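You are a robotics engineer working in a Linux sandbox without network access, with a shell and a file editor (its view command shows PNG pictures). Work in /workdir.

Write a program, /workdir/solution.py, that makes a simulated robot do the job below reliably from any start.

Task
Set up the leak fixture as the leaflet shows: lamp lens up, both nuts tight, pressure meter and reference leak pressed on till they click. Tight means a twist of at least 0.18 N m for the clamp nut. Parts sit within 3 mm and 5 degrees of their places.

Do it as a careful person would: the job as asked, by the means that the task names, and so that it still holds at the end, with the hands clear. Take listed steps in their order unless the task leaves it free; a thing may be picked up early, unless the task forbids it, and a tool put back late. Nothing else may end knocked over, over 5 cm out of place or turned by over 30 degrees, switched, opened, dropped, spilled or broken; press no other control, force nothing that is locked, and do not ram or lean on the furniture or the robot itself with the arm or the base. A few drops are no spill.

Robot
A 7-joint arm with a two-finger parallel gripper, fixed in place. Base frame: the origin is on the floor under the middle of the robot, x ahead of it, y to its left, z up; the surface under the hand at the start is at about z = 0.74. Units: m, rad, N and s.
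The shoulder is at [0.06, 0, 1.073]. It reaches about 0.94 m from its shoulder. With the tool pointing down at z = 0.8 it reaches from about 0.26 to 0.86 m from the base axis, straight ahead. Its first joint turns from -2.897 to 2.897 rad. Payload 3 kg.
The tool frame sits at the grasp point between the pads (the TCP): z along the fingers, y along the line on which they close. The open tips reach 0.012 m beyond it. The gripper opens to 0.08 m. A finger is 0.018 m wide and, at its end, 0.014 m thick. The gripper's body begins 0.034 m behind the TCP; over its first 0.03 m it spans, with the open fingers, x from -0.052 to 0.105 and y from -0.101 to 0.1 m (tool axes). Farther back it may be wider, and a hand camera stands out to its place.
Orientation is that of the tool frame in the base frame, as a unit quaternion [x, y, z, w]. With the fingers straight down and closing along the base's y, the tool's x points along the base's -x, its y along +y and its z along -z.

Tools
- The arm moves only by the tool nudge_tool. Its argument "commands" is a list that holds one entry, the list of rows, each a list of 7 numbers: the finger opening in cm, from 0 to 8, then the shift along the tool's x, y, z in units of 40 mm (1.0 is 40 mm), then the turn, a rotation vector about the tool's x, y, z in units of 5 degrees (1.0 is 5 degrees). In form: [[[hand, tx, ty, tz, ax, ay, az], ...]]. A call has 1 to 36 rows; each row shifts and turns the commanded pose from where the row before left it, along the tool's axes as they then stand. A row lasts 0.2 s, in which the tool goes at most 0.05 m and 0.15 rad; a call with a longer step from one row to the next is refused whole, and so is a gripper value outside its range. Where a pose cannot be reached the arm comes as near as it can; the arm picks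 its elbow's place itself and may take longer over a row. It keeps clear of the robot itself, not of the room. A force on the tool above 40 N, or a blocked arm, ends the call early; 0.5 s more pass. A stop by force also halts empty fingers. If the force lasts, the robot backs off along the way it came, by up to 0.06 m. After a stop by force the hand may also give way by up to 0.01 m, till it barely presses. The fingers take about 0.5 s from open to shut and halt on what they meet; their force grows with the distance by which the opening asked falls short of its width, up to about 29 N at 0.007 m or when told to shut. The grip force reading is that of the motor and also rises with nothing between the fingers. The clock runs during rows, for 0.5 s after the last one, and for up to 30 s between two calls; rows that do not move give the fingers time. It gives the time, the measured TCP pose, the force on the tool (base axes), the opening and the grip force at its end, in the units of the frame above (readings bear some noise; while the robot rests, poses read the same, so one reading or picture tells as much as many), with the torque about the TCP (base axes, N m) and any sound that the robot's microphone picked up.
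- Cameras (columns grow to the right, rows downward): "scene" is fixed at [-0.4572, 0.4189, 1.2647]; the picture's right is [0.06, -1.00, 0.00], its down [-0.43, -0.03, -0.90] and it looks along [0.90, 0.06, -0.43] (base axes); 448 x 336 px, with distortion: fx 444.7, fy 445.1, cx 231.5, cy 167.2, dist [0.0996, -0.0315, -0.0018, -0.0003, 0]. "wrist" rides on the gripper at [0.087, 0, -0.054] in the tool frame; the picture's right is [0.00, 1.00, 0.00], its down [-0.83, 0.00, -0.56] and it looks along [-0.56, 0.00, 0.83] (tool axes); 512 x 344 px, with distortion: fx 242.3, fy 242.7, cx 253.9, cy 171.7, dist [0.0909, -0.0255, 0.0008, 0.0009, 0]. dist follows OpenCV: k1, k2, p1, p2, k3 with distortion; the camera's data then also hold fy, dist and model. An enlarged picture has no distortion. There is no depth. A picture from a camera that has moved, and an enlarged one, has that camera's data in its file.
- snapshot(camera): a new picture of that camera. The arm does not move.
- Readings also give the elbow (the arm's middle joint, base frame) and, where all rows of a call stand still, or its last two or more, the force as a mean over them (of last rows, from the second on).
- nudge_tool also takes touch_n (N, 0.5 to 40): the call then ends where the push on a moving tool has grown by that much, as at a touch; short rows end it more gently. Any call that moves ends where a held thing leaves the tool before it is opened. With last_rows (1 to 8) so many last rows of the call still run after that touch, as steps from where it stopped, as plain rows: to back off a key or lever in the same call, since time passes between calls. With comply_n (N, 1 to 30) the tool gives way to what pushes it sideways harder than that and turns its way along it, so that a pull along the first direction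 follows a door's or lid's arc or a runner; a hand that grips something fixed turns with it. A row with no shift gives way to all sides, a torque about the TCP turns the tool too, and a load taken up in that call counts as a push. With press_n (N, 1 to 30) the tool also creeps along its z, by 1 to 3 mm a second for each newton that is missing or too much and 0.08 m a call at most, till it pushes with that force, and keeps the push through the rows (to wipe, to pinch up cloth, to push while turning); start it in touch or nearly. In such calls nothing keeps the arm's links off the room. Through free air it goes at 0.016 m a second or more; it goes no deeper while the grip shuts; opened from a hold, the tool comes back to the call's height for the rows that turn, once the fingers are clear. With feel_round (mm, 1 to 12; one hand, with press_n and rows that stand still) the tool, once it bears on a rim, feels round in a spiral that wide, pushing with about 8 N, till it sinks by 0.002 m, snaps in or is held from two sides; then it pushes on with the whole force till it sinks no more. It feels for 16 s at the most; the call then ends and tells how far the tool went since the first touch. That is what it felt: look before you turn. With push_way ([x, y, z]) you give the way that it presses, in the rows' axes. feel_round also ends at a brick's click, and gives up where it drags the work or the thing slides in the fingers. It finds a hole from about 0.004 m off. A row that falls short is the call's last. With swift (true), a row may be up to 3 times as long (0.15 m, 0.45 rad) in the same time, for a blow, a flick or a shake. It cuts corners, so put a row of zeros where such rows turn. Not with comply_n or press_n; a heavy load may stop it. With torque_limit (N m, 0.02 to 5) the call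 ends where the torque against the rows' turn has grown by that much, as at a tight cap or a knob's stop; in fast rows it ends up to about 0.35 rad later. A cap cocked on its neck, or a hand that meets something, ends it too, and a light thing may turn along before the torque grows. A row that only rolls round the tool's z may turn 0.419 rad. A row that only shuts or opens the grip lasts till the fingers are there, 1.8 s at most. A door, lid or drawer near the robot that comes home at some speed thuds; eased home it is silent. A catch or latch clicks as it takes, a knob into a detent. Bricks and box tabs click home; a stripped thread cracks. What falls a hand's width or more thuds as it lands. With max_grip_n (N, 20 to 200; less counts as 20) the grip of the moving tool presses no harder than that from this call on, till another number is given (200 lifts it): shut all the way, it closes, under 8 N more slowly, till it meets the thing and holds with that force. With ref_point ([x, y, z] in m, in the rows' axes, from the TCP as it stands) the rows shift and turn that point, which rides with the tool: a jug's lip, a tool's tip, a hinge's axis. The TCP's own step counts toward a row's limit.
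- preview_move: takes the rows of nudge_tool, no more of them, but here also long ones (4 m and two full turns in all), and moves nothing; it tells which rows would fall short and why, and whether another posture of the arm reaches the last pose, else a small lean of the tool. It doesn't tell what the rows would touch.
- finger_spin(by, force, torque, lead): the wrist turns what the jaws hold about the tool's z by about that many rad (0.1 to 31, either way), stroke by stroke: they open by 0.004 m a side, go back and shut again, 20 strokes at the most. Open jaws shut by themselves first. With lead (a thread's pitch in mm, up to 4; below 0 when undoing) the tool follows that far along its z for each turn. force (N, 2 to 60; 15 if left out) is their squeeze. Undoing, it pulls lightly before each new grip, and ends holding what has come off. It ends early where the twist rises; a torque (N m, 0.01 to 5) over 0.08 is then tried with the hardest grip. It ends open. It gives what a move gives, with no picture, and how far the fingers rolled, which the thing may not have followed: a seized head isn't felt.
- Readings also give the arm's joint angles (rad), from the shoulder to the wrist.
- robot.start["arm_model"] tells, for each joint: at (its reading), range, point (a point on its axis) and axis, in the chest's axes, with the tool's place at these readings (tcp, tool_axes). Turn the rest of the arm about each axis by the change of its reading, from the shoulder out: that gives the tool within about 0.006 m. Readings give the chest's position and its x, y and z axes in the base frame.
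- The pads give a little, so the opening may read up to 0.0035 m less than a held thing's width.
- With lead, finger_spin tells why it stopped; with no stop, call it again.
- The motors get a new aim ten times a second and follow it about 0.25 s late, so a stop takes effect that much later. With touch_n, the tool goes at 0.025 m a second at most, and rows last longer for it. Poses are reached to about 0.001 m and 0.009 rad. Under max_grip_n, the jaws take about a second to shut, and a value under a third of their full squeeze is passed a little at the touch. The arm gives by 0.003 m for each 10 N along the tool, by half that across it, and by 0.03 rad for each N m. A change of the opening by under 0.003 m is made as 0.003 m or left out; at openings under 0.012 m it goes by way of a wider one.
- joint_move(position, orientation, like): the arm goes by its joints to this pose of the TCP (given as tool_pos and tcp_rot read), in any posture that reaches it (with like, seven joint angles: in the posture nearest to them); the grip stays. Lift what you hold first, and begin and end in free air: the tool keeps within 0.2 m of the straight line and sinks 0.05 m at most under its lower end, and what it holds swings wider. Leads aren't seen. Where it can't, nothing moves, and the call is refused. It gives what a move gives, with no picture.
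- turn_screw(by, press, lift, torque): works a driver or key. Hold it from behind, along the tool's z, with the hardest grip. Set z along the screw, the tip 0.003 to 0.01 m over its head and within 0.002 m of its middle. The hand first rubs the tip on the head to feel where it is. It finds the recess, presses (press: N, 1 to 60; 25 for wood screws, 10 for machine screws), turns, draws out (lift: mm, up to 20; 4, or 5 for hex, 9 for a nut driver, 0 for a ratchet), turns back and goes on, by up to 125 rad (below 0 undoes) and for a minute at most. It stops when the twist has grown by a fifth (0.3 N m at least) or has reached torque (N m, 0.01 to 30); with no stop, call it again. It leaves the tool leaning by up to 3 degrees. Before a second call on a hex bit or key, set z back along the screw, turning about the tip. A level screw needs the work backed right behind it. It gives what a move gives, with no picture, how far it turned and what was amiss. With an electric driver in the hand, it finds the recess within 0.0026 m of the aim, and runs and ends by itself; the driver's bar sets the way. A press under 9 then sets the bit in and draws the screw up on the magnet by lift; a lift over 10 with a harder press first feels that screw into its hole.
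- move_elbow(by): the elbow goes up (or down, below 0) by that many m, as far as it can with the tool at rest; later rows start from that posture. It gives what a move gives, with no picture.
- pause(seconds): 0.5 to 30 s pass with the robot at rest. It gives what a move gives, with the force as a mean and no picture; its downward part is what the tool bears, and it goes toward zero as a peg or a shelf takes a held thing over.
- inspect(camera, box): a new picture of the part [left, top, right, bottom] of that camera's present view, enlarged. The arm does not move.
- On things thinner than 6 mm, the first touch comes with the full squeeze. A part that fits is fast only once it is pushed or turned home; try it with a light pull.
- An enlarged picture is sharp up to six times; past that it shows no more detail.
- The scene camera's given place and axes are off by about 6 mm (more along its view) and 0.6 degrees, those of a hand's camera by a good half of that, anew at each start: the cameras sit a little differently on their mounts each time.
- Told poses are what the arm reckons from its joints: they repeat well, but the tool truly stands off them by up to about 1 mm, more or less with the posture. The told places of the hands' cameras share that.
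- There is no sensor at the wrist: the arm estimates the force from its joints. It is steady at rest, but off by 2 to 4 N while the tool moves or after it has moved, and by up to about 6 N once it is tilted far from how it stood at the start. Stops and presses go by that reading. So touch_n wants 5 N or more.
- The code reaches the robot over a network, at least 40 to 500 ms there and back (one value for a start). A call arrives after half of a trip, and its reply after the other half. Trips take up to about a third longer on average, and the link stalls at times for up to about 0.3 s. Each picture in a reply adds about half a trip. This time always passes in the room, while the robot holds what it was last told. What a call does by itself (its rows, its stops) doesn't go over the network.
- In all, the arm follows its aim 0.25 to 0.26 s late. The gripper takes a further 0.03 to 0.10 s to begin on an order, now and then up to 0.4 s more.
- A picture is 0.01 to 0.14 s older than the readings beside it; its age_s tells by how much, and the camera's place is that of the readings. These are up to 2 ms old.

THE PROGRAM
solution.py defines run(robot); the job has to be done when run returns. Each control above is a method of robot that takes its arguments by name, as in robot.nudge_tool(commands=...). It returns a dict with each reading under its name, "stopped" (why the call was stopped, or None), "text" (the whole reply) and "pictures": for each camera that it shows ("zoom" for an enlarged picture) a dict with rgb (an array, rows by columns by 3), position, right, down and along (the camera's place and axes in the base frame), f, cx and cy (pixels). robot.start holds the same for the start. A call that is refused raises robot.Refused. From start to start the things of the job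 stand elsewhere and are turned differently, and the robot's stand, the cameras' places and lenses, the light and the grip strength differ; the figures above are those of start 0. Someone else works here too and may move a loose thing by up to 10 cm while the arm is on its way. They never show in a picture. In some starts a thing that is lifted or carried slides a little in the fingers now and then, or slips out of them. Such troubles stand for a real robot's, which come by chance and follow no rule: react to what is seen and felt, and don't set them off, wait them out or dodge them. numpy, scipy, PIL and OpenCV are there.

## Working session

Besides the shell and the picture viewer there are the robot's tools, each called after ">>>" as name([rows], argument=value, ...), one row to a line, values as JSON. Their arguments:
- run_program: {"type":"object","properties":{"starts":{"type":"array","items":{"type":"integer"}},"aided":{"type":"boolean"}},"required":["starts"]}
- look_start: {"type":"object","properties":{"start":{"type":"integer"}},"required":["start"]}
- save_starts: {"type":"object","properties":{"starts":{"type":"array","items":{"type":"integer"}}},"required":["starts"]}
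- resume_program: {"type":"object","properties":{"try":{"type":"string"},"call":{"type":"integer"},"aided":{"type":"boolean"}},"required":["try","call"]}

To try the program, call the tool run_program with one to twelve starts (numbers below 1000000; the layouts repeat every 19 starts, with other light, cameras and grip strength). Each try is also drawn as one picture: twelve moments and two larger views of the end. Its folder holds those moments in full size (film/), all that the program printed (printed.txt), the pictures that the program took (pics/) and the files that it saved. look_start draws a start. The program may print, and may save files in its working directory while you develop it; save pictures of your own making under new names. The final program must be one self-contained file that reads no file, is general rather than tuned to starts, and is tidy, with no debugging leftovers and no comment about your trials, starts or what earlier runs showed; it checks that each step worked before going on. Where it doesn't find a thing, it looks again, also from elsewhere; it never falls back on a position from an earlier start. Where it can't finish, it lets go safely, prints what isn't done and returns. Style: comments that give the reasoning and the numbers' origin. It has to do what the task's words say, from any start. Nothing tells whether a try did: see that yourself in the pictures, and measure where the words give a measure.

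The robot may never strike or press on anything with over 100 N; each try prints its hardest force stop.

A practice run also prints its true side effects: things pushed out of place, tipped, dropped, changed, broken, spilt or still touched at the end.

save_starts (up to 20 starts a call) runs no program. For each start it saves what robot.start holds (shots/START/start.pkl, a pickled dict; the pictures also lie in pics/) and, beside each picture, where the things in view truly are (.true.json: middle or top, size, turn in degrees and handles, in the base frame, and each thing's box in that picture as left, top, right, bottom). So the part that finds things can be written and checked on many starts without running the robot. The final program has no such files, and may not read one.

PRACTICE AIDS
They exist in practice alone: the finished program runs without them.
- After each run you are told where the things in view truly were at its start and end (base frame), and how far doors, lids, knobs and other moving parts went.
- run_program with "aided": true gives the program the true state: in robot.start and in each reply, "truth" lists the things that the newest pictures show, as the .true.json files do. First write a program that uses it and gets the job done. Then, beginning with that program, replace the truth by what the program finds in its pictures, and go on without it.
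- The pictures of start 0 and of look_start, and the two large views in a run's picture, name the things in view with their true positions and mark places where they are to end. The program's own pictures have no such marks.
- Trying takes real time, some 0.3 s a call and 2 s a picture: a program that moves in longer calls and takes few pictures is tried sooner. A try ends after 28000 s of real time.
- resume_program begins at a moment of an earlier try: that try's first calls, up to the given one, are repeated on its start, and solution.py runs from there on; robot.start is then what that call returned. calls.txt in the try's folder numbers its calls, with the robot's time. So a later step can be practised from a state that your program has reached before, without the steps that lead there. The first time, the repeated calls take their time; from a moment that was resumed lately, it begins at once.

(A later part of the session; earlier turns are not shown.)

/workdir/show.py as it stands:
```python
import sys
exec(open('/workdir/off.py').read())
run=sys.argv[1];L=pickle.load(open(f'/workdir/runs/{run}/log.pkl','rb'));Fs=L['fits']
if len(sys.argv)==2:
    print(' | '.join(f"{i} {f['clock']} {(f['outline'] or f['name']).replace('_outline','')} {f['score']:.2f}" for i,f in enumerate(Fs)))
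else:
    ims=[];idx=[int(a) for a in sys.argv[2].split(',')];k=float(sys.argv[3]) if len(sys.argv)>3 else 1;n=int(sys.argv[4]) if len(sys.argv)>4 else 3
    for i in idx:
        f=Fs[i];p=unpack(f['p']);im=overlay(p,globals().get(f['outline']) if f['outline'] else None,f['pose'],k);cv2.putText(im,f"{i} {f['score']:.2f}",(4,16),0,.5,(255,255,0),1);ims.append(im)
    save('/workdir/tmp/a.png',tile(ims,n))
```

```bash
cd /workdir && ls runs | tail -8; nproc; for s in 0 13 7; do echo == $s; cat runs/032_start$s/dbg.txt | cut -c1-150; done
```

```text
031_start0
031_start3
032_start0
032_start1
032_start12
032_start13
032_start18
032_start7
2
== 0
   3.5 fixture [-1.05  1.15 -1.91  0.    0.    0.08] 0.9
  17.8 plan nest True (0, 40) 0 2 r 649
  24.3 gauge nest [ 0.6 -1.6  0.1  0.   0.  -0.1] 0.93
  29.8 closed 49.5 29.0 [-0.1  1.3  1.8]
  38.2 fixture [ 2.12  1.34 -0.08  0.03  0.28  0.08] 0.95
  42.6 in [ 0.6  0.2  0.2 -0.1  0.1 -0.2] [-2.2  0.5 11.2]
  45.9 PLACED nest [-0.   0.4  0.1 -0.  -0.  -0.2] 0.88
  45.9 plan seal ring True (-1, 0, 0, 12.0) 0.0 10 r 766
  52.8 gauge seal ring [ 2.5  1.4 -1.5  0.   0.   0. ] 0.97
  61.1 closed 4.5 17.9 [-1.   2.3  0.4]
  68.4 fixture [ 0.33  0.35 -0.04 -0.03 -0.29 -0.01] 0.91
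  74.0 hook 6.3 [ 0.5 -0.5 11.3 -6.1 -0.1 -0.1]
  77.3 PLACED seal ring [-0.4  0.5  0.8  0.1 -0.1  0. ] 1.0
  77.3 plan lamp True (0, 0) 0 3 r 664
  82.4 gauge lamp [ 3.2  1.  -0.2  0.   0.   0. ] 0.99
  88.2 closed 41.0 29.0 [ 0.8 -0.1  0.7]
  96.1 fixture [ 0.09 -0.24 -0.13 -0.09  0.01  0.05] 0.93
 101.0 in [ 0.9 -1.2  1.6 -0.4 -0.3  0.2] [ 0.3 -0.9 10.9]
 105.4 PLACED lamp [-0.3 -0.5  1.1  0.  -0.2 -0. ] 0.99
 105.4 plan bell True (15, 0) 0 12 r 807
 110.6 gauge bell [2.9 0.  0.2 0.  0.  0. ] 1.0
 115.5 closed 57.0 29.1 [-0.4  1.6  1.1]
 122.0 fixture [-0.3  -0.13  0.08  0.04  0.23 -0.01] 0.9
 127.7 in [ 0.5  0.3  1.8 -0.5 -1.1 -1. ] [-1.5 -0.4 10.4]
 132.0 PLACED bell [ 0.3 -0.   0.9 -0.1 -1.2 -1.2] 0.97
 132.0 plan bar True (15, 0) 0 14 r 796
 136.5 gauge bar [-1.2 -2.3  0.8  0.   0.   0.1] 0.98
 141.8 closed 23.8 28.9 [-0.5  1.4  1.4]
 148.7 fixture [ 0.31  0.36 -0.54  0.04 -0.14 -0.24] 0.79
 155.0 in [ 0.2 -0.5  1.5 -0.7  0.1 -0. ] [-2.2  0.8  8.8]
 159.1 PLACED bar [-0.2  0.8  1.   0.   0.1  0.2] 0.9
 159.1 plan nut True (15, 0) 0 5 r 822
 164.9 gauge nut [ 2.  -1.2  0.6  0.   0.   0.1] 1.0
 170.6 closed 31.0 28.7 [-0.5  2.4  1.4]
 176.3 fixture [-0.17  0.26  0.12  0.09  0.02  0.12] 0.9
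 181.1 in [-0.6  0.1  0.7 -0.  -0.3  0.4] [-1.7 -1.   9.2]
 184.6 PLACED nut [-0.2  0.2  0.3  0.1  0.   1.3] 1.0
 184.6 plan nut True (15, 0) 0 7 r 820
 188.2 gauge nut [ 2.4 -1.2  0.6  0.   0.   0.2] 1.0
 193.9 closed 31.2 28.8 [-0.2  2.5  0.6]
 198.6 fixture [-0.01 -0.86  0.58 -0.06 -0.03  0.15] 0.85
 203.4 in [-0.5  0.2  0.2 -0.  -0.3  0.8] [-5.6 -3.6  8.8]
 207.3 PLACED nut [-0.   0.2  0.2  0.1 -0.   1.4] 1.0
 207.3 plan pressure meter True (-15, 0) 0 8 r 566
 212.0 gauge pressure meter [ 0.7 -1.8 -0.4  0.   0.   0. ] 0.88
 217.4 closed 37.0 29.4 [-0.7  1.6  0.9]
 229.7 fixture [-0.35  1.32  0.13 -0.08 -0.1  -0.07] 0.74
 234.8 in [-1.5 -0.1  2.2  0.3  0.9 -0.1] [-0.3 -4.3 12.8]
 236.7 pressed [ 0.6 -2.8 22.9] True
 240.6 PLACED pressure meter [-1.   0.1  2.1 -0.1  0.7 -0.3] 0.82
 240.6 plan reference leak False (0, 0) 0 2 r 631
 247.4 gauge reference leak [ 1.  -1.7  0.2  0.4  0.  -0. ] 1.0
 253.2 closed 21.0 29.0 [1.4 1.6 0.7]
 267.6 gauge reference leak [ 1.  -1.   0.   0.3  0.  -0. ] 1.0
 267.6 plan reference leak True (25, 180) 0 19 r 622
 278.3 gauge reference leak [-0.7  0.3  1.1  0.2  0.  -0. ] 0.95
 283.3 closed 19.5 29.2 [ 0.8  1.5 -0.7]
 301.6 fixture [-0.25 -0.64  0.17  0.09  0.27 -0.23] 0.92
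 306.7 hold unclear 0.35
 306.7 in [ 1.3 -0.6  4.4  0.3 -0.5  0.2] [-0.3 -2.2 13.1]
 309.6 fixture [-0.26 -0.07  0.29  0.07  0.1   0.03] 0.9
 315.4 hold unclear 0.58
 315.4 in [-0.2  0.6 16.3  0.3 -0.   0.1] [-1.2  0.8 12.5]
 319.1 fixture [-0.29 -0.01 -0.23  0.13 -0.02 -0.05] 0.87
 324.3 in [ 2.4 -0.2 15.5 -0.7 -4.9 -0.1] [-5.   0.5 13.1]
 324.3 TROUBLE it does not go home
 335.0 hold unclear 0.24
 341.9 gauge reference leak [ 0.1 -1.3  2.5 -1.3 -0.   0. ] 0.92
 341.9 plan reference leak True (25, 180) 0 14 r 516
 345.2 gauge reference leak [-0.2 -0.   0.2 -0.1 -0.   0. ] 0.96
 350.6 closed 19.5 29.3 [-1.1  0.4 -0.5]
 361.2 fixture [ 0.47  0.22 -0.08  0.04 -0.02 -0.02] 0.93
 365.7 in [ 1.  -0.2  3.  -0.6 -1.1  0.1] [-2.5  0.5 11.9]
 367.6 pressed [-2.8 -1.5 21.5] True
 371.4 PLACED reference leak [ 0.4  0.  -0.5  0.1 -1.4 -0.1] 0.79
== 13
   3.0 fixture [-0.35  0.77 -1.75  0.    0.   -0.03] 0.89
  22.8 plan nest True (0, 40) 0 1 r 499
  26.5 gauge nest [-12.7   4.6  -1.    0.    0.   -8.7] 0.0
  26.5 TROUBLE it is not where it was
  31.1 plan nest True (0, 40) 0 1 r 422
  34.4 gauge nest [ 0.3 -0.1 -0.1  0.   0.  -0. ] 0.96
  40.4 closed 49.3 36.2 [0.6 0.2 0.1]
  46.9 fixture [1.99 0.72 0.42 0.04 0.08 0.13] 0.93
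  52.9 in [ 0.1  0.4  0.6 -0.1  0.1  0. ] [-0.4 -2.7 10.9]
  57.1 PLACED nest [-0.   0.1  0.6 -0.1 -0.   0.1] 0.92
  57.1 plan seal ring True (-1, 0, 0, 12.0) 0.0 10 r 644
  65.8 gauge seal ring [ 2.1  1.  -0.4  0.   0.   0. ] 0.95
  76.0 closed 4.5 21.8 [1.8 1.3 0.1]
  84.2 fixture [-0.47 -0.34  0.31 -0.08  0.03 -0.04] 0.88
  90.8 hook 6.5 [ 1.1 -1.1 11.6 -6.6 -0.1  0.4]
  94.6 PLACED seal ring [ 0.7 -1.   0.7  0.1 -0.3 -0. ] 0.89
  94.6 plan lamp True (0, 0) 0 4 r 692
  98.4 gauge lamp [ 1.9  0.1 -0.3  0.   0.   0. ] 0.99
 104.4 closed 41.2 35.7 [-0.1  1.   0.2]
 111.2 hold unclear 0.64
 111.2 fixture [ 0.54  0.1  -0.14 -0.02  0.01 -0.04] 0.93
 116.6 in [-1.  -0.3  1.3 -0.2  0.7 -0.2] [-1.3 -2.9 13.2]
 120.8 PLACED lamp [-0.3 -0.2  0.9 -0.1  0.   0. ] 1.0
 120.8 plan bell True (15, 0) 0 12 r 821
 127.6 gauge bell [ 3.2  0.6 -0.5  0.   0.   0. ] 0.99
 134.1 closed 57.4 35.7 [ 2.3  1.5 -1.2]
 142.6 fixture [ 0.4  -0.07  0.05  0.06 -0.07  0.08] 0.89
 147.6 in [ 0.3  0.6  1.7 -0.  -1.2  0.2] [-1.2 -4.  11.7]
 151.8 PLACED bell [-0.2  0.5  1.  -0.  -1.1  0.2] 0.99
 151.8 plan bar False (-35, 0) 30 33 r 863
 161.9 gauge bar [-0.9  2.6  2.   0.   0.  -0. ] 1.0
 167.4 closed 23.8 35.9 [2.7 0.1 1.7]
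 189.5 gauge bar [-0.  -0.6  0.4  0.   0.  -0.2] 1.0
 189.5 plan bar True (0, 0) 0 10 r 440
 191.8 gauge bar [ 0.4 -0.1 -0.1  0.   0.   0.1] 1.0
 197.5 closed 23.5 35.9 [2.1 1.5 0. ]
 205.0 fixture [-0.16 -0.28  0.32  0.06 -0.05 -0.43] 0.84
 212.0 in [ 0.2  0.7  0.3  0.3 -0.   0.2] [-0.1  0.6  9.9]
 216.0 PLACED bar [ 0.2  0.8  0.5 -0.  -0.3  0.3] 0.93
 216.0 plan nut True (0, 0) 0 0 r 445
 219.7 gauge nut [ 0.9 -0.6  0.6  0.   0.  -0.1] 0.98
 225.3 closed 31.1 36.1 [2. 1. 1.]
 231.3 fixture [-0.85  0.57 -0.46 -0.07  0.13  0.34] 0.98
 236.8 in [ 0.   0.1  0.2  0.1 -0.  -0. ] [-1.  -1.8  8.3]
 240.6 PLACED nut [ 0.1  0.1 -0.4  0.   0.2  0.1] 1.0
 240.6 plan nut True (0, 0) 0 0 r 650
 245.0 gauge nut [ 0.1 -1.5  0.7  0.   0.  -0.2] 1.0
 251.1 closed 31.1 35.6 [2.2 2.4 0.6]
 256.8 fixture [ 0.21 -0.38  0.22 -0.01 -0.12  0.06] 0.98
 261.2 in [-0.  -0.  -0.2  0.2 -0.1 -0.1] [-1.5 -2.   7.9]
 265.4 PLACED nut [ 0.  -0.1 -0.1  0.2  0.2 -0.2] 1.0
 265.4 plan pressure meter True (-15, 0) 0 8 r 719
 270.6 gauge pressure meter [ 0.7 -2.1 -0.8  0.   0.   0. ] 1.0
 276.4 closed 37.0 35.9 [0.2 2.3 1.2]
 289.9 fixture [-0.21 -0.2   0.12 -0.1  -0.06  0.01] 0.72
 294.7 in [-2.  -0.3  2.1  0.6  1.1 -0.5] [-1.4 -0.2 10.6]
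 296.7 pressed [-0.5 -2.5 23.8] True
 301.3 PLACED pressure meter [ 0.7 -0.7  0.9 -0.9 -0.8 -0. ] 0.83
 301.3 plan reference leak True (25, 180) 0 18 r 519
 308.2 gauge reference leak [  -0.9   -1.8   38.  -178.    -0.     0. ] 1.0
 308.2 TROUBLE it has to be taken another way
 310.6 plan reference leak True (25, 180) 0 14 r 513
 322.5 gauge reference leak [-0.6 -0.8 -0.9 -0.2  0.   0. ] 0.96
 330.2 closed 20.7 36.3 [ 3.   1.  -1.5]
 339.4 fixture [ 0.12 -0.23  0.21  0.09  0.09 -0.24] 0.89
 345.5 hold unclear 0.44
 345.5 in [ 2.   0.1  1.3  0.3 -0.4 -0. ] [ 1.3 -0.2  9.6]
 349.8 PLACED reference leak [-0.1  0.3 -0.2  0.2 -0.7 -0.1] 0.74
== 7
   2.4 fixture [-0.27  0.96 -1.41  0.    0.   -0.08] 0.9
  17.6 plan nest False (25, 90) 0 13 r 863
  27.6 gauge nest [-1.2 -0.3 -1.2  0.   0.   0.2] 0.96
  33.6 closed 49.4 25.5 [2.5 0.1 2.9]
  47.2 gauge nest [ 2.1  0.1  0.7  0.   0.  -0.7] 0.91
  47.2 plan nest True (0, 40) 0 2 r 700
  51.1 gauge nest [-0.5 -1.1  0.3  0.   0.  -0. ] 0.94
  57.0 closed 49.4 26.3 [0.1 0.9 2.3]
  65.3 fixture [1.72 0.13 0.47 0.02 0.11 0.11] 0.95
  72.1 in [-0.2  0.6  0.3 -0.1  0.1 -0. ] [-1.3  0.4 10.2]
  76.6 PLACED nest [-0.4  0.6  0.3 -0.1 -0.1 -0. ] 0.92
  76.6 plan seal ring True (1, 0, 0, 12.0) 0.0 10 r 577
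  84.9 gauge seal ring [ 1.   0.4 -1.3  0.   0.   0. ] 1.0
  94.4 closed 4.4 26.2 [-0.1  0.4  3.4]
 102.0 fixture [ 0.22  0.13 -0.26 -0.03 -0.01 -0.02] 0.93
 108.5 hook 6.7 [-0.5  0.8 11.6  7.  -0.3 -0.2]
 112.2 PLACED seal ring [-0.7  0.5  0.7  0.1 -0.2 -0. ] 0.98
 112.2 plan lamp True (0, 0) 0 3 r 529
 115.8 gauge lamp [ 0.8 -0.7  0.2  0.   0.   0. ] 1.0
 122.7 closed 41.2 25.9 [-0.5  0.7 -0.2]
 128.8 fixture [-0.57 -0.34  0.56  0.06  0.01 -0.  ] 0.95
 134.0 in [ 1.1 -0.1  2.  -0.4 -0.7  0.1] [-0.8 -0.9 10.5]
 137.7 PLACED lamp [-0.9 -0.4  0.5  0.  -0.  -0. ] 1.0
 137.7 plan bell True (0, 0) 0 6 r 643
 142.3 gauge bell [ 0.8 -1.1  0.4  0.   0.   0. ] 0.99
 148.1 closed 56.8 26.2 [0.2 0.8 1.5]
 154.6 fixture [-0.19 -0.18 -0.27 -0.    0.   -0.01] 0.9
 159.7 in [ 1.1 -0.1  1.2 -0.  -1.3 -0.1] [-1.  -0.4 11.8]
 163.6 PLACED bell [ 0.7 -2.5  0.9 -0.1 -0.5  0. ] 0.92
 163.6 TROUBLE it does not sit right
 165.7 plan bell True (0, 0) 0 13 r 690
 172.3 gauge bell [-0.5 -1.7 -0.1 -0.8  0.5  0. ] 0.92
 178.2 closed 57.2 25.6 [0.1 1.1 3.9]
 186.3 fixture [ 0.29  0.18 -0.04 -0.01  0.01  0.02] 0.92
 193.4 in [-2.1 -1.4  8.7 -0.6 10.8 -0.2] [-0.5 -0.3 10.2]
 195.8 fixture [ 0.08 -0.14  0.01 -0.   -0.01  0.04] 0.84
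 200.9 in [ 2.2 -1.   7.5 -0.4 -0.1 -0. ] [ 0.1  0.7 10.9]
 202.8 fixture [-0.03  0.1  -0.01 -0.01 -0.   -0.03] 0.85
 207.7 in [ 0.7 -0.2  5.9 -0.6  2.8  0.1] [-0.1 -2.  11.3]
 207.7 TROUBLE it does not go home
 218.8 gauge bell [-3.2  1.8  0.8  0.   0.   0. ] 1.0
 218.8 plan bell True (0, 0) 0 6 r 544
 221.7 gauge bell [-0.2  0.2 -0.   0.   0.  -0. ] 0.99
 227.7 closed 57.2 25.8 [1.2 1.9 1.6]
 232.8 fixture [ 0.04 -0.11 -0.03 -0.02  0.01 -0.04] 0.94
 241.3 in [ 0.8  0.1  1.  -0.1 -1.4 -0.1] [-3.8 -1.8 11.4]
 245.2 PLACED bell [ 0.4  0.1  0.7 -0.1 -0.7 -0.2] 0.92
 245.2 plan bar True (0, 0) 0 10 r 771
 249.3 gauge bar [-1.6 -0.5  0.7  0.   0.   0.2] 0.99
 254.7 closed 23.6 26.4 [ 0.7 -0.1  0.8]
 262.9 fixture [ 0.87  0.8   0.24  0.04 -0.08  0.02] 0.81
 269.7 in [ 0.6  0.9  0.7  1.6 -0.4  0.1] [-0.1  0.1 10.5]
 274.2 PLACED bar [ 0.7  0.4  0.3  0.6 -0.4 -0. ] 0.92
 274.2 plan nut True (0, 0) 0 0 r 681
 277.4 gauge nut [ 0.9 -0.8  0.6  0.   0.  -0.1] 1.0
 283.7 closed 31.4 26.4 [1.6 0.6 2.1]
 289.8 fixture [-1.4  -0.67 -0.57 -0.06  0.14 -0.01] 0.96
 294.2 in [-0.3  0.   0.3  0.1 -0.1  0.4] [ 0.3 -2.3  9.2]
 298.0 PLACED nut [ 0.   0.3 -0.1 -0.   0.2  0.2] 1.0
 298.0 plan nut True (0, 0) 0 1 r 725
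 300.6 gauge nut [ 0.5 -1.4  0.1  0.   0.  -0.1] 1.0
 306.5 closed 30.8 26.0 [0.9 0.7 1.8]
 312.9 fixture [-0.13 -0.46  0.8  -0.02  0.   -0.  ] 0.98
 317.3 in [-0.1  0.1 -0.1  0.2 -0.2  1.4] [-3.9 -2.2  8.9]
 321.0 PLACED nut [ 0.1  0.1 -0.4  0.1  0.1  1.4] 1.0
 321.0 plan pressure meter True (-15, 0) 0 24 r 746
 326.9 gauge pressure meter [ 0.  -1.1  0.1  0.   0.   0. ] 1.0
 332.4 closed 37.2 26.4 [0.5 0.7 2. ]
 343.4 fixture [ 1.74 -0.86 -0.23 -0.21 -0.26 -0.05] 0.73
 351.1 in [-2.3 -0.4  2.5  0.1  1.3 -0.2] [-0.5 -1.7 11.8]
 353.1 pressed [-4.9 -4.7 23.8] True
 357.7 PLACED pressure meter [-0.2 -0.8  1.1 -1.1  0.2  0. ] 0.88
 357.7 plan reference leak True (25, 180) 0 14 r 518
 367.8 gauge reference leak [-0.6  0.7  0.5 -0.7  0.   0. ] 0.97
 375.1 closed 21.0 26.7 [1.1 0.3 1.5]
 384.6 hold unclear 0.37
 384.6 fixture [-0.1   1.58 -0.67  0.07  0.03 -0.17] 0.9
 391.4 hold unclear 0.39
 391.4 in [ 0.2  0.3  4.2  0.2 -0.5  0.1] [-2.9  0.2 10.7]
 394.2 fixture [ 0.15  0.12  0.41  0.08  0.01 -0.03] 0.91
 399.8 hold unclear 0.35
 399.8 in [ 0.5  0.5  2.5 -0.1 -0.9  0. ] [ 0.1  3.8 11.2]
 404.1 pressed [-2.7  1.1 19. ] True
 408.0 PLACED reference leak [-0.5 -0.2  1.6  0.1  0.8 -0. ] 0.92
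```

```bash
cd /workdir && for s in 1 12; do echo == $s; cat runs/032_start$s/dbg.txt | cut -c1-150 | tail -45; done; python3 show.py 032_start1 | tr '|' '\n' | tail -30 | tr '\n' '|'
```

```text
== 1
 274.7 plan nut True (-35, 0) 0 30 r 886
 284.3 gauge nut [ 1.4 -3.7 -0.5  0.   0.  -0.2] 1.0
 291.8 closed 30.6 37.9 [ 1.6 -1.3 -1.7]
 309.1 fixture [-0.49 -0.65  0.33  0.04  0.12  0.06] 0.8
 315.2 in [ 0.3 -0.2 -1.3 -0.1 -0.  -0.5] [-2.2 -0.8  7. ]
 320.4 PLACED nut [ 0.1 -0.1 -1.5  0.1 -0.1 -0.1] 1.0
 320.4 plan pressure meter True (-15, 0) 0 17 r 793
 333.9 gauge pressure meter [ 0.9 -1.7  1.1  0.   0.   0. ] 0.78
 341.3 closed 0.0 29.5 [ 0.2 -1.9  0.8]
 342.6 TROUBLE the fingers did not shut on it
 344.7 plan pressure meter True (-15, 0) 0 17 r 792
 348.1 gauge pressure meter [-8.   2.  -1.2  0.   0.   0. ] 0.0
 348.1 TROUBLE it is not where it was
 358.2 plan pressure meter True (-15, 0) 0 13 r 792
 368.9 gauge pressure meter [-0.2 -1.8 -1.4  0.   0.   0. ] 0.85
 376.8 closed 37.0 38.5 [-0.1 -0.5  0.9]
 384.4 fixture [-0.39 -0.63 -0.62 -0.06 -0.08  0.12] 0.74
 392.3 in [-2.  -0.2  2.4  0.3  1.4  0.1] [-1.5 -2.9 12.1]
 395.0 pressed [-2.2 -5.1 24.8] True
 399.9 PLACED pressure meter [ 0.1 -0.2  1.1 -0.4 -0.6 -0. ] 0.8
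 399.9 plan reference leak False (0, 0) 0 0 r 759
 410.6 gauge reference leak [-0.4 -1.9  0.8  0.7  0.  -0. ] 1.0
 418.2 closed 20.9 38.5 [-0.1  0.5  1.9]
 443.3 gauge reference leak [ 1.  -4.1  0.4 -0.6  0.   0. ] 1.0
 443.3 plan reference leak True (25, 180) 0 17 r 699
 454.8 gauge reference leak [-1.9 -0.3 -1.  -0.  -0.   0. ] 0.0
 454.8 TROUBLE it is not where it was
 464.3 plan reference leak True (25, 180) 0 17 r 698
 474.7 gauge reference leak [-0.2 -1.   0.9 -0.4  0.   0. ] 0.0
 474.7 TROUBLE it is not where it was
 485.3 plan reference leak True (25, 180) 0 17 r 698
 495.9 gauge reference leak [-0.6 -0.7  0.9 -0.3  0.   0. ] 0.0
 495.9 TROUBLE it is not where it was
 505.9 plan reference leak True (25, 180) 0 17 r 698
 516.3 gauge reference leak [-0.2 -0.8  0.8 -0.3 -0.   0. ] 0.0
 516.3 TROUBLE it is not where it was
 527.8 plan reference leak True (25, 180) 0 17 r 697
 538.5 gauge reference leak [-0.4 -0.9  1.1 -0.4  0.   0. ] 0.0
 538.5 TROUBLE it is not where it was
 547.9 plan reference leak True (25, 180) 0 17 r 697
 558.4 gauge reference leak [-0.5 -0.8  1.4 -0.4  0.   0. ] 0.0
 558.4 TROUBLE it is not where it was
 567.7 plan reference leak True (25, 180) 0 17 r 698
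 578.5 gauge reference leak [-0.4 -0.8  0.9 -0.4  0.   0. ] 0.0
 578.5 TROUBLE it is not where it was
== 12
   3.3 fixture [-1.14  1.18 -1.92  0.    0.    0.14] 0.88
  24.5 plan nest True (0, 140) 0 2 r 535
  32.8 gauge nest [4.5 2.1 1.  0.  0.  0.7] 0.92
  40.5 closed 49.0 44.1 [-0.3 -2.3  0.5]
  49.0 fixture [-1.28  2.05  0.99 -0.06 -0.52  0.05] 0.93
  56.1 in [-0.1 -0.6  0.3  0.1  0.4 -0.2] [-2.4 -4.5 11.3]
  61.1 PLACED nest [-1.   0.   0.3  0.1  0.3 -0.1] 0.91
  61.1 plan seal ring True (-1, 0, 12, 12.0) 0.0 24 r 856
  72.1 gauge seal ring [0.3 5.5 2.  0.  0.  0. ] 0.95
  87.4 closed 0.8 0.1 [ 1.   0.4 -1.3]
  96.2 hold unclear 0.0
  96.2 fixture [ 0.73 -0.26 -0.29  0.13 -0.06 -0.06] 0.93
 105.0 hold unclear 0.0
 105.0 hook -1.3 [ 0.5 -1.8  5.1  1.2 -0.1 -0. ]
 109.7 PLACED seal ring [ 0.  0.  0. -0.  0.  0.] 0.0
 109.7 TROUBLE it does not sit right
 115.0 plan seal ring True (-1, 15, 12, 12.0) 0.0 16 r 849
 125.5 gauge seal ring [1.  4.8 2.1 0.  0.  0. ] 0.93
 136.9 closed 0.0 29.1 [ 0.8 -0.3 -1.2]
 138.0 TROUBLE the fingers did not shut on it
 140.1 plan seal ring True (-1, 15, 12, 12.0) 0.0 18 r 854
 147.0 gauge seal ring [ 0.1 -0.1 -0.   0.   0.   0. ] 0.93
 158.7 closed 0.0 25.5 [ 0.6 -1.   0. ]
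 160.0 TROUBLE the fingers did not shut on it
 162.1 plan seal ring True (-1, 15, 12, 12.0) 0.0 18 r 854
 169.0 gauge seal ring [-0.2  0.4  0.1  0.   0.   0. ] 0.94
 180.6 closed 0.0 26.3 [ 0.6 -1.9  0. ]
 181.9 TROUBLE the fingers did not shut on it
 183.9 plan seal ring True (-1, 15, 12, 12.0) 0.0 18 r 854
 191.1 gauge seal ring [-0.  -0.1  0.   0.   0.   0. ] 0.94
 204.5 closed 0.0 26.2 [-0.2 -1.  -2.2]
 205.8 TROUBLE the fingers did not shut on it
 207.8 plan seal ring True (-1, 15, 12, 12.0) 0.0 18 r 854
 214.8 gauge seal ring [ 0.4 -0.5 -0.   0.   0.   0. ] 0.94
 226.7 closed 0.0 26.0 [-0.6 -0.3 -2.1]
 227.9 TROUBLE the fingers did not shut on it
 230.0 plan seal ring True (-1, 15, 12, 12.0) 0.0 17 r 853
 236.9 gauge seal ring [0.2 0.  0.1 0.  0.  0. ] 0.94
 248.6 closed 0.0 25.0 [ 0.8 -0.6 -1. ]
 249.7 TROUBLE the fingers did not shut on it
 251.8 plan seal ring True (-1, 15, 12, 12.0) 0.0 17 r 854
 258.5 gauge seal ring [-0.1  0.  -0.3  0.   0.   0. ] 0.93
 271.9 closed 0.0 25.3 [ 1.9  0.4 -2.7]
 273.2 TROUBLE the fingers did not shut on it
 114 464.3 leak 1.00 | 115 474.7 lamp 0.22 | 116 474.7 bell 0.30 | 117 474.7 meter 0.20 | 118 474.7 lamp 0.25 | 119 474.7 bell 0.25 | 120 474.7 meter 0.08 | 121 474.7 leak 0.92 | 122 485.3 leak 1.00 | 123 495.9 lamp 0.19 | 124 495.9 bell 0.23 | 125 495.9 meter 0.11 | 126 495.9 leak 0.92 | 127 505.9 leak 1.00 | 128 516.3 lamp 0.19 | 129 516.3 bell 0.29 | 130 516.3 meter 0.14 | 131 516.3 lamp 0.17 | 132 516.3 bell 0.30 | 133 516.3 meter 0.11 | 134 516.3 lamp 0.00 | 135 516.3 bell 0.17 | 136 516.3 meter 0.13 | 137 516.3 leak 0.92 | 138 527.8 leak 1.00 | 139 538.5 leak 0.93 | 140 547.9 leak 1.00 | 141 558.4 leak 0.94 | 142 567.7 leak 1.00 | 143 578.5 leak 0.93|
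```

```bash
cd /workdir && python3 show.py 032_start1 121,122 1 2 && cp tmp/a.png tmp/b.png; python3 show.py 032_start12 | tr '|' '\n' | tail -32 | tr '\n' '|'; grep -n -A22 "plan seal ring" runs/032_start12/log.txt | head -60 | cut -c1-200
```

```text
 27 49.0 nest 0.84 | 28 49.0 fixture 0.93 | 29 56.1 nest 0.80 | 30 61.1 nest 0.91 | 31 61.1 nest 0.91 | 32 72.1 ring 0.95 | 33 72.1 ring 0.14 | 34 88.9 ring 0.34 | 35 88.9 ring 0.97 | 36 96.2 ring 0.00 | 37 96.2 ring 0.00 | 38 96.2 fixture 0.93 | 39 105.0 ring 0.00 | 40 105.0 ring 0.00 | 41 109.7 ring 0.00 | 42 109.7 ring 0.00 | 43 115.0 ring 0.89 | 44 115.0 ring 0.51 | 45 125.5 ring 0.93 | 46 125.5 ring 0.00 | 47 147.0 ring 0.93 | 48 147.0 ring 0.14 | 49 169.0 ring 0.94 | 50 169.0 ring 0.15 | 51 191.1 ring 0.94 | 52 191.1 ring 0.14 | 53 214.8 ring 0.94 | 54 214.8 ring 0.14 | 55 236.9 ring 0.94 | 56 236.9 ring 0.14 | 57 258.5 ring 0.93 | 58 258.5 ring 0.14|48:  61.1 plan seal ring True (-1, 0, 12, 12.0) 0.0 24 r 856
49-  61.1 travel [112 142 138  94  91  87  83]
50-  61.1 #44 nudge_tool {} 17 -> 72.1 0.0133 0.1 [0.7, -0.9, 0.9] [0.14, -0.06, -0.02] 
51-  72.1 gauge seal ring [0.3 5.5 2.  0.  0.  0. ] 0.95
52-  72.1 rest [301.7 826.1 738.9   0.    0.   48. ] 0.99
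53-  72.1 #47 nudge_tool {} 5 -> 75.5 0.0133 0.1 [0.9, -1.3, -0.4] [0.18, 0.06, 0.18] 
54-  75.5 stop [ 1.8 -2.7  0.9  0.3 -0.2 -0.2] [ 0.9 -1.3 -0.4]
55-  75.5 line_up [1.08 2.75 1.07]
56-  75.5 #49 nudge_tool {} 1 -> 77.0 0.0133 0.1 [0.9, -1.2, -0.5] [0.18, 0.06, 0.18] 
57-  77.0 stop [ 1.8 -2.3  0.5 -0.   0.   0. ] [ 0.9 -1.2 -0.5]
58-  77.0 line_up [1.08 2.75 0.97]
59-  77.0 #51 nudge_tool {} 1 -> 79.8 0.0133 0.1 [-0.3, -1.6, 0.4] [0.15, -0.05, 0.05] 
60-  79.8 stop [ 0.1 -2.3 -0.9 -0.4  0.2  0. ] [-0.3 -1.6  0.4]
61-  79.8 #52 nudge_tool {'touch_n': 6} 6 -> 82.0 0.0133 0.1 [1.7, 0.8, -0.4] [-0.05, 0.23, 0.23] 
62-  82.0 #53 nudge_tool {} 4 -> 83.7 0.0133 0.1 [-0.4, -0.9, -1.3] [0.14, 0.0, 0.11] 
63-  83.7 #54 nudge_tool {'touch_n': 6} 8 -> 86.2 0.0133 0.0 [0.3, -2.3, 2.1] [0.12, 0.04, 0.2] 
64-  86.2 stop [-0.5  0.2 -2.8 -0.2 -0.2 -0.1] [ 0.3 -2.3  2.1]
65-  86.2 #55 nudge_tool {'max_grip_n': 20} 1 -> 87.4 0.0008 0.1 [1.0, 0.4, -1.3] [0.05, 0.07, 0.18] 
66-  87.4 stop [ 0.5 -0.3  2.   0.1 -0.1 -0. ] [ 1.   0.4 -1.3]
67-  87.4 closed 0.8 0.1 [ 1.   0.4 -1.3]
68-  87.4 #56 nudge_tool {} 3 -> 88.9 0.0008 0.0 [1.9, -1.7, -1.4] [0.23, 0.11, 0.13] 
69-  88.9 hold [ 3.46 27.7  21.66] [ 3.11 -0.47  3.7  -1.11  0.29  0.  ] 0.34 0.8
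70-  88.9 hold [ 0.15 29.13 28.69] [-0.19  1.2  10.06  0.25  0.22  0.  ] 0.97 0.8
--
96: 115.0 plan seal ring True (-1, 15, 12, 12.0) 0.0 16 r 849
97- 115.0 travel [270 249 221 193 165 137 109]
98- 115.0 #76 nudge_tool {} 17 -> 125.5 0.0129 0.0 [1.2, -1.0, -2.0] [0.2, 0.14, 0.18] 
99- 125.5 gauge seal ring [1.  4.8 2.1 0.  0.  0. ] 0.93
100- 125.5 #79 nudge_tool {} 5 -> 128.6 0.0129 0.1 [2.1, -4.2, -0.8] [0.4, 0.09, 0.24] 
101- 128.6 line_up [-0.34 -0.42 -0.41]
102- 128.6 #81 nudge_tool {'touch_n': 6} 6 -> 131.1 0.0129 0.1 [1.3, -2.1, 0.9] [0.19, 0.07, 0.22] 
103- 131.1 #82 nudge_tool {} 4 -> 132.8 0.0129 0.0 [-0.5, -0.1, -0.7] [0.0, -0.08, 0.14] 
104- 132.8 #83 nudge_tool {'touch_n': 6} 10 -> 135.7 0.0129 0.0 [0.8, -0.3, -1.3] [0.17, 0.11, 0.26] 
105- 135.7 #84 nudge_tool {'max_grip_n': 20} 1 -> 136.9 0.0 29.1 [0.8, -0.3, -1.2] [0.17, 0.11, 0.27] 
106- 136.9 closed 0.0 29.1 [ 0.8 -0.3 -1.2]
107- 136.9 #85 nudge_tool {} 1 -> 138.0 0.0129 0.1 [0.1, -0.3, -1.4] [0.17, 0.0, 0.16] 
108- 138.0 TROUBLE the fingers did not shut on it
109- 138.0 #86 nudge_tool {} 6 -> 140.1 0.0129 0.1 [-1.8, -1.8, -1.3] [0.21, -0.18, 0.07] 
110: 140.1 plan seal ring True (-1, 15, 12, 12.0) 0.0 18 r 854
111- 140.1 travel [83]
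112- 140.1 #87 nudge_tool {} 1 -> 147.0 0.0129 0.0 [0.2, -1.2, -2.1] [0.28, -0.07, 0.03] 
113- 147.0 gauge seal ring [ 0.1 -0.1 -0.   0.   0.   0. ] 0.93
114- 147.0 #90 nudge_tool {} 5 -> 150.2 0.0129 0.1 [0.8, -0.7, -0.3] [0.12, 0.02, 0.04] 
115- 150.2 line_up [-1.   -0.48 -0.37]
116- 150.2 #92 nudge_tool {'touch_n': 6} 6 -> 152.8 0.0129 0.0 [0.1, -0.8, -2.2] [0.19, -0.19, 0.07] 
117- 152.8 #93 nudge_tool {} 4 -> 154.4 0.0129 0.0 [-1.1, 1.2, -1.3] [-0.03, -0.18, -0.01] 
118- 154.4 #94 nudge_tool {'touch_n': 6} 10 -> 157.3 0.0129 0.0 [0.7, -0.9, 0.0] [0.09, 0.04, 0.18] 
119- 157.3 #95 nudge_tool {'max_grip_n': 20} 1 -> 158.7 0.0 25.5 [0.6, -1.0, 0.0] [0.09, 0.03, 0.17] 
120- 158.7 closed 0.0 25.5 [ 0.6 -1.   0. ]
121- 158.7 #96 nudge_tool {} 1 -> 160.0 0.0129 0.0 [0.6, -0.9, 0.0] [0.09, 0.03, 0.17] 
122- 160.0 TROUBLE the fingers did not shut on it
123- 160.0 #97 nudge_tool {} 6 -> 162.1 0.0129 0.0 [1.7, -1.0, -2.7] [0.15, 0.09, 0.07] 
124: 162.1 plan seal ring True (-1, 15, 12, 12.0) 0.0 18 r 854
125- 162.1 travel [83]
126- 162.1 #98 nudge_tool {} 1 -> 169.0 0.0129 0.1 [1.7, -1.8, -1.7] [0.21, 0.02, 0.08] 
127- 169.0 gauge seal ring [-0.2  0.4  0.1  0.   0.   0. ] 0.94
128- 169.0 #101 nudge_tool {} 5 -> 172.2 0.0129 0.1 [2.6, -0.5, -1.2] [0.07, 0.12, 0.2] 
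129- 172.2 line_up [-1.    0.05 -0.41]
130- 172.2 #103 nudge_tool {'touch_n': 6} 6 -> 174.8 0.0129 0.0 [1.9, -1.9, -0.9] [0.27, 0.16, 0.15] 
131- 174.8 #104 nudge_tool {} 4 -> 176.5 0.0129 0.1 [0.9, 0.2, -0.6] [-0.05, -0.08, 0.08] 
```

View /workdir/tmp/b.png

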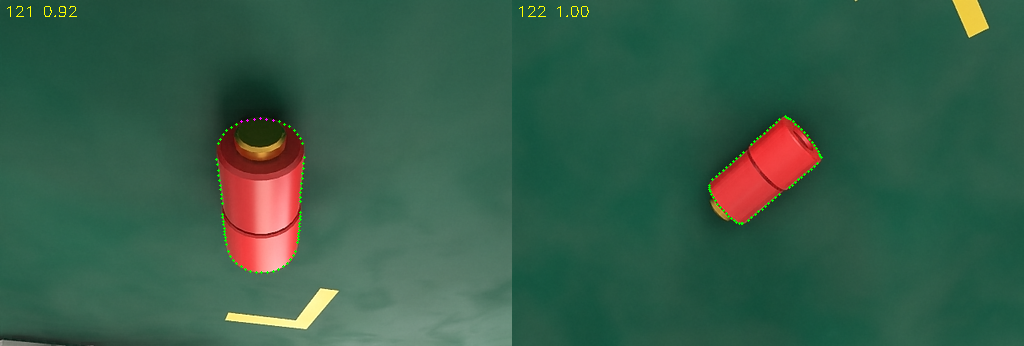

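```bash
cd /workdir && python3 show.py 032_start0 | tr '|' '\n' | tail -48 | tr '\n' '|'; echo; python3 show.py 032_start7 | tr '|' '\n' | tail -28 | tr '\n' '|'; echo; python3 show.py 032_start18 | tr '|' '\n' | tail -40 | tr '\n' '|'; grep hold runs/032_start0/log.txt | tail -16 | cut -c1-150
```

```text
 91 198.6 fixture 0.85 | 92 203.4 nut 0.97 | 93 207.3 nut 1.00 | 94 207.3 nut 1.00 | 95 212.0 meter 0.88 | 96 215.9 meter 0.87 | 97 218.6 meter 0.95 | 98 229.7 meter 0.82 | 99 229.7 fixture 0.74 | 100 234.8 meter 0.75 | 101 240.6 meter 0.77 | 102 240.6 meter 0.82 | 103 247.4 leak 1.00 | 104 251.3 leak 1.00 | 105 254.3 leak 1.00 | 106 260.4 leak 0.97 | 107 267.6 leak 1.00 | 108 278.3 leak 0.95 | 109 282.2 leak 0.80 | 110 284.5 leak 0.93 | 111 301.6 leak 0.70 | 112 301.6 fixture 0.92 | 113 306.7 leak 0.63 | 114 306.7 leak 0.35 | 115 309.6 leak 0.83 | 116 309.6 fixture 0.90 | 117 315.4 leak 0.63 | 118 315.4 leak 0.58 | 119 319.1 leak 0.67 | 120 319.1 fixture 0.87 | 121 324.3 leak 0.70 | 122 335.0 leak 0.63 | 123 335.0 leak 0.24 | 124 341.9 leak 0.92 | 125 345.2 lamp 0.23 | 126 345.2 bell 0.36 | 127 345.2 meter 0.25 | 128 345.2 lamp 0.15 | 129 345.2 bell 0.27 | 130 345.2 meter 0.26 | 131 345.2 leak 0.96 | 132 349.5 leak 0.84 | 133 351.8 leak 0.83 | 134 361.2 leak 0.80 | 135 361.2 fixture 0.93 | 136 365.7 leak 0.77 | 137 371.4 leak 0.74 | 138 371.4 leak 0.79|
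 108 357.7 meter 0.88 | 109 357.7 meter 0.88 | 110 367.8 lamp 0.16 | 111 367.8 bell 0.43 | 112 367.8 meter 0.13 | 113 367.8 lamp 0.23 | 114 367.8 bell 0.36 | 115 367.8 meter 0.20 | 116 367.8 lamp 0.38 | 117 367.8 bell 0.55 | 118 367.8 meter 0.21 | 119 367.8 lamp 0.26 | 120 367.8 bell 0.24 | 121 367.8 meter 0.15 | 122 367.8 leak 0.97 | 123 373.1 leak 0.87 | 124 376.3 leak 1.00 | 125 384.6 leak 0.61 | 126 384.6 leak 0.37 | 127 384.6 fixture 0.90 | 128 391.4 leak 0.62 | 129 391.4 leak 0.39 | 130 394.2 leak 0.66 | 131 394.2 fixture 0.91 | 132 399.8 leak 0.57 | 133 399.8 leak 0.35 | 134 408.0 leak 0.92 | 135 408.0 leak 0.89|
 96 203.8 fixture 0.79 | 97 210.2 bar 0.73 | 98 213.8 bar 0.95 | 99 213.8 bar 0.95 | 100 217.8 nut 1.00 | 101 221.6 nut 1.00 | 102 224.3 nut 1.00 | 103 229.8 nut 0.21 | 104 229.8 nut 0.98 | 105 229.8 fixture 0.96 | 106 234.6 nut 0.98 | 107 238.4 nut 1.00 | 108 238.4 nut 1.00 | 109 243.1 nut 1.00 | 110 247.1 nut 1.00 | 111 249.8 nut 0.95 | 112 254.2 nut 0.98 | 113 254.2 fixture 0.83 | 114 258.9 nut 1.00 | 115 262.8 nut 1.00 | 116 262.8 nut 1.00 | 117 272.1 meter 0.82 | 118 275.9 meter 0.93 | 119 278.6 meter 0.93 | 120 284.2 meter 0.60 | 121 284.2 meter 0.64 | 122 284.2 fixture 0.73 | 123 288.4 meter 0.72 | 124 294.2 meter 0.73 | 125 294.2 meter 0.82 | 126 298.9 meter 0.82 | 127 302.7 meter 0.63 | 128 305.4 meter 0.64 | 129 305.4 meter 0.64 | 130 320.0 lamp 0.00 | 131 320.0 bell 0.00 | 132 320.0 meter 0.00 | 133 328.9 lamp 0.00 | 134 328.9 bell 0.00 | 135 328.9 meter 0.00| 301.6 hold [-17.9   -0.36  14.98] [ 0.72 -0.33 -1.17  0.34 -1.2   0.79] 0.7 19.5
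 306.7 hold [-18.29  -0.25  15.53] [-0.38  0.05  0.59 -0.06 -0.13 -0.15] 0.63 19.5
 306.7 hold [-13.22  -0.47  29.35] [ 1.1  -0.09  8.54  0.04 20.53  0.05] 0.35 19.5
 306.7 hold unclear 0.35
 309.6 hold [-19.72  -0.77  12.94] [-1.26 -0.21 -0.37  0.24 -5.23  0.54] 0.83 19.5
 315.4 hold [-20.01  -0.05  15.84] [-0.58  0.31  1.82 -0.4   3.14 -1.09] 0.63 19.5
 315.4 hold [-19.05  -0.89  24.45] [-1.15 -0.13  6.83 -0.02 14.17 -0.04] 0.58 19.5
 315.4 hold unclear 0.58
 319.1 hold [-20.12  -0.26  14.86] [-0.55  0.23  1.31 -0.27  1.74 -0.78] 0.67 19.5
 324.3 hold [-21.17  -0.65  12.03] [-0.52 -0.16 -1.    0.21 -5.12  0.59] 0.7 19.5
 335.0 hold [-20.96  -0.59  11.76] [ 0.22  0.07 -0.18  0.01 -0.22  0.02] 0.63 19.5
 335.0 hold [-18.44  -1.6   25.22] [ 0.25 -0.49  6.53  0.47 19.    1.15] 0.24 19.5
 335.0 hold unclear 0.24
 351.8 hold [-17.94   0.38  16.21] [ 0.51  0.31 -0.02 -0.15 -0.35 -0.32] 0.83 19.5
 361.2 hold [-19.41   0.29  14.39] [-0.94 -0.07 -0.53  0.   -4.05  0.06] 0.8 19.5
 365.7 hold [-19.23  -0.11  14.63] [ 0.35 -0.17  0.77  0.21 -1.56  0.61] 0.77 19.5
```

```bash
cd /workdir && python3 show.py 032_start0 110,111,113,117,121,138 1 3 && cp tmp/a.png tmp/b.png; python3 show.py 032_start18 118,119,120,123,125,128 1 3
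```

```text
(no output)
```

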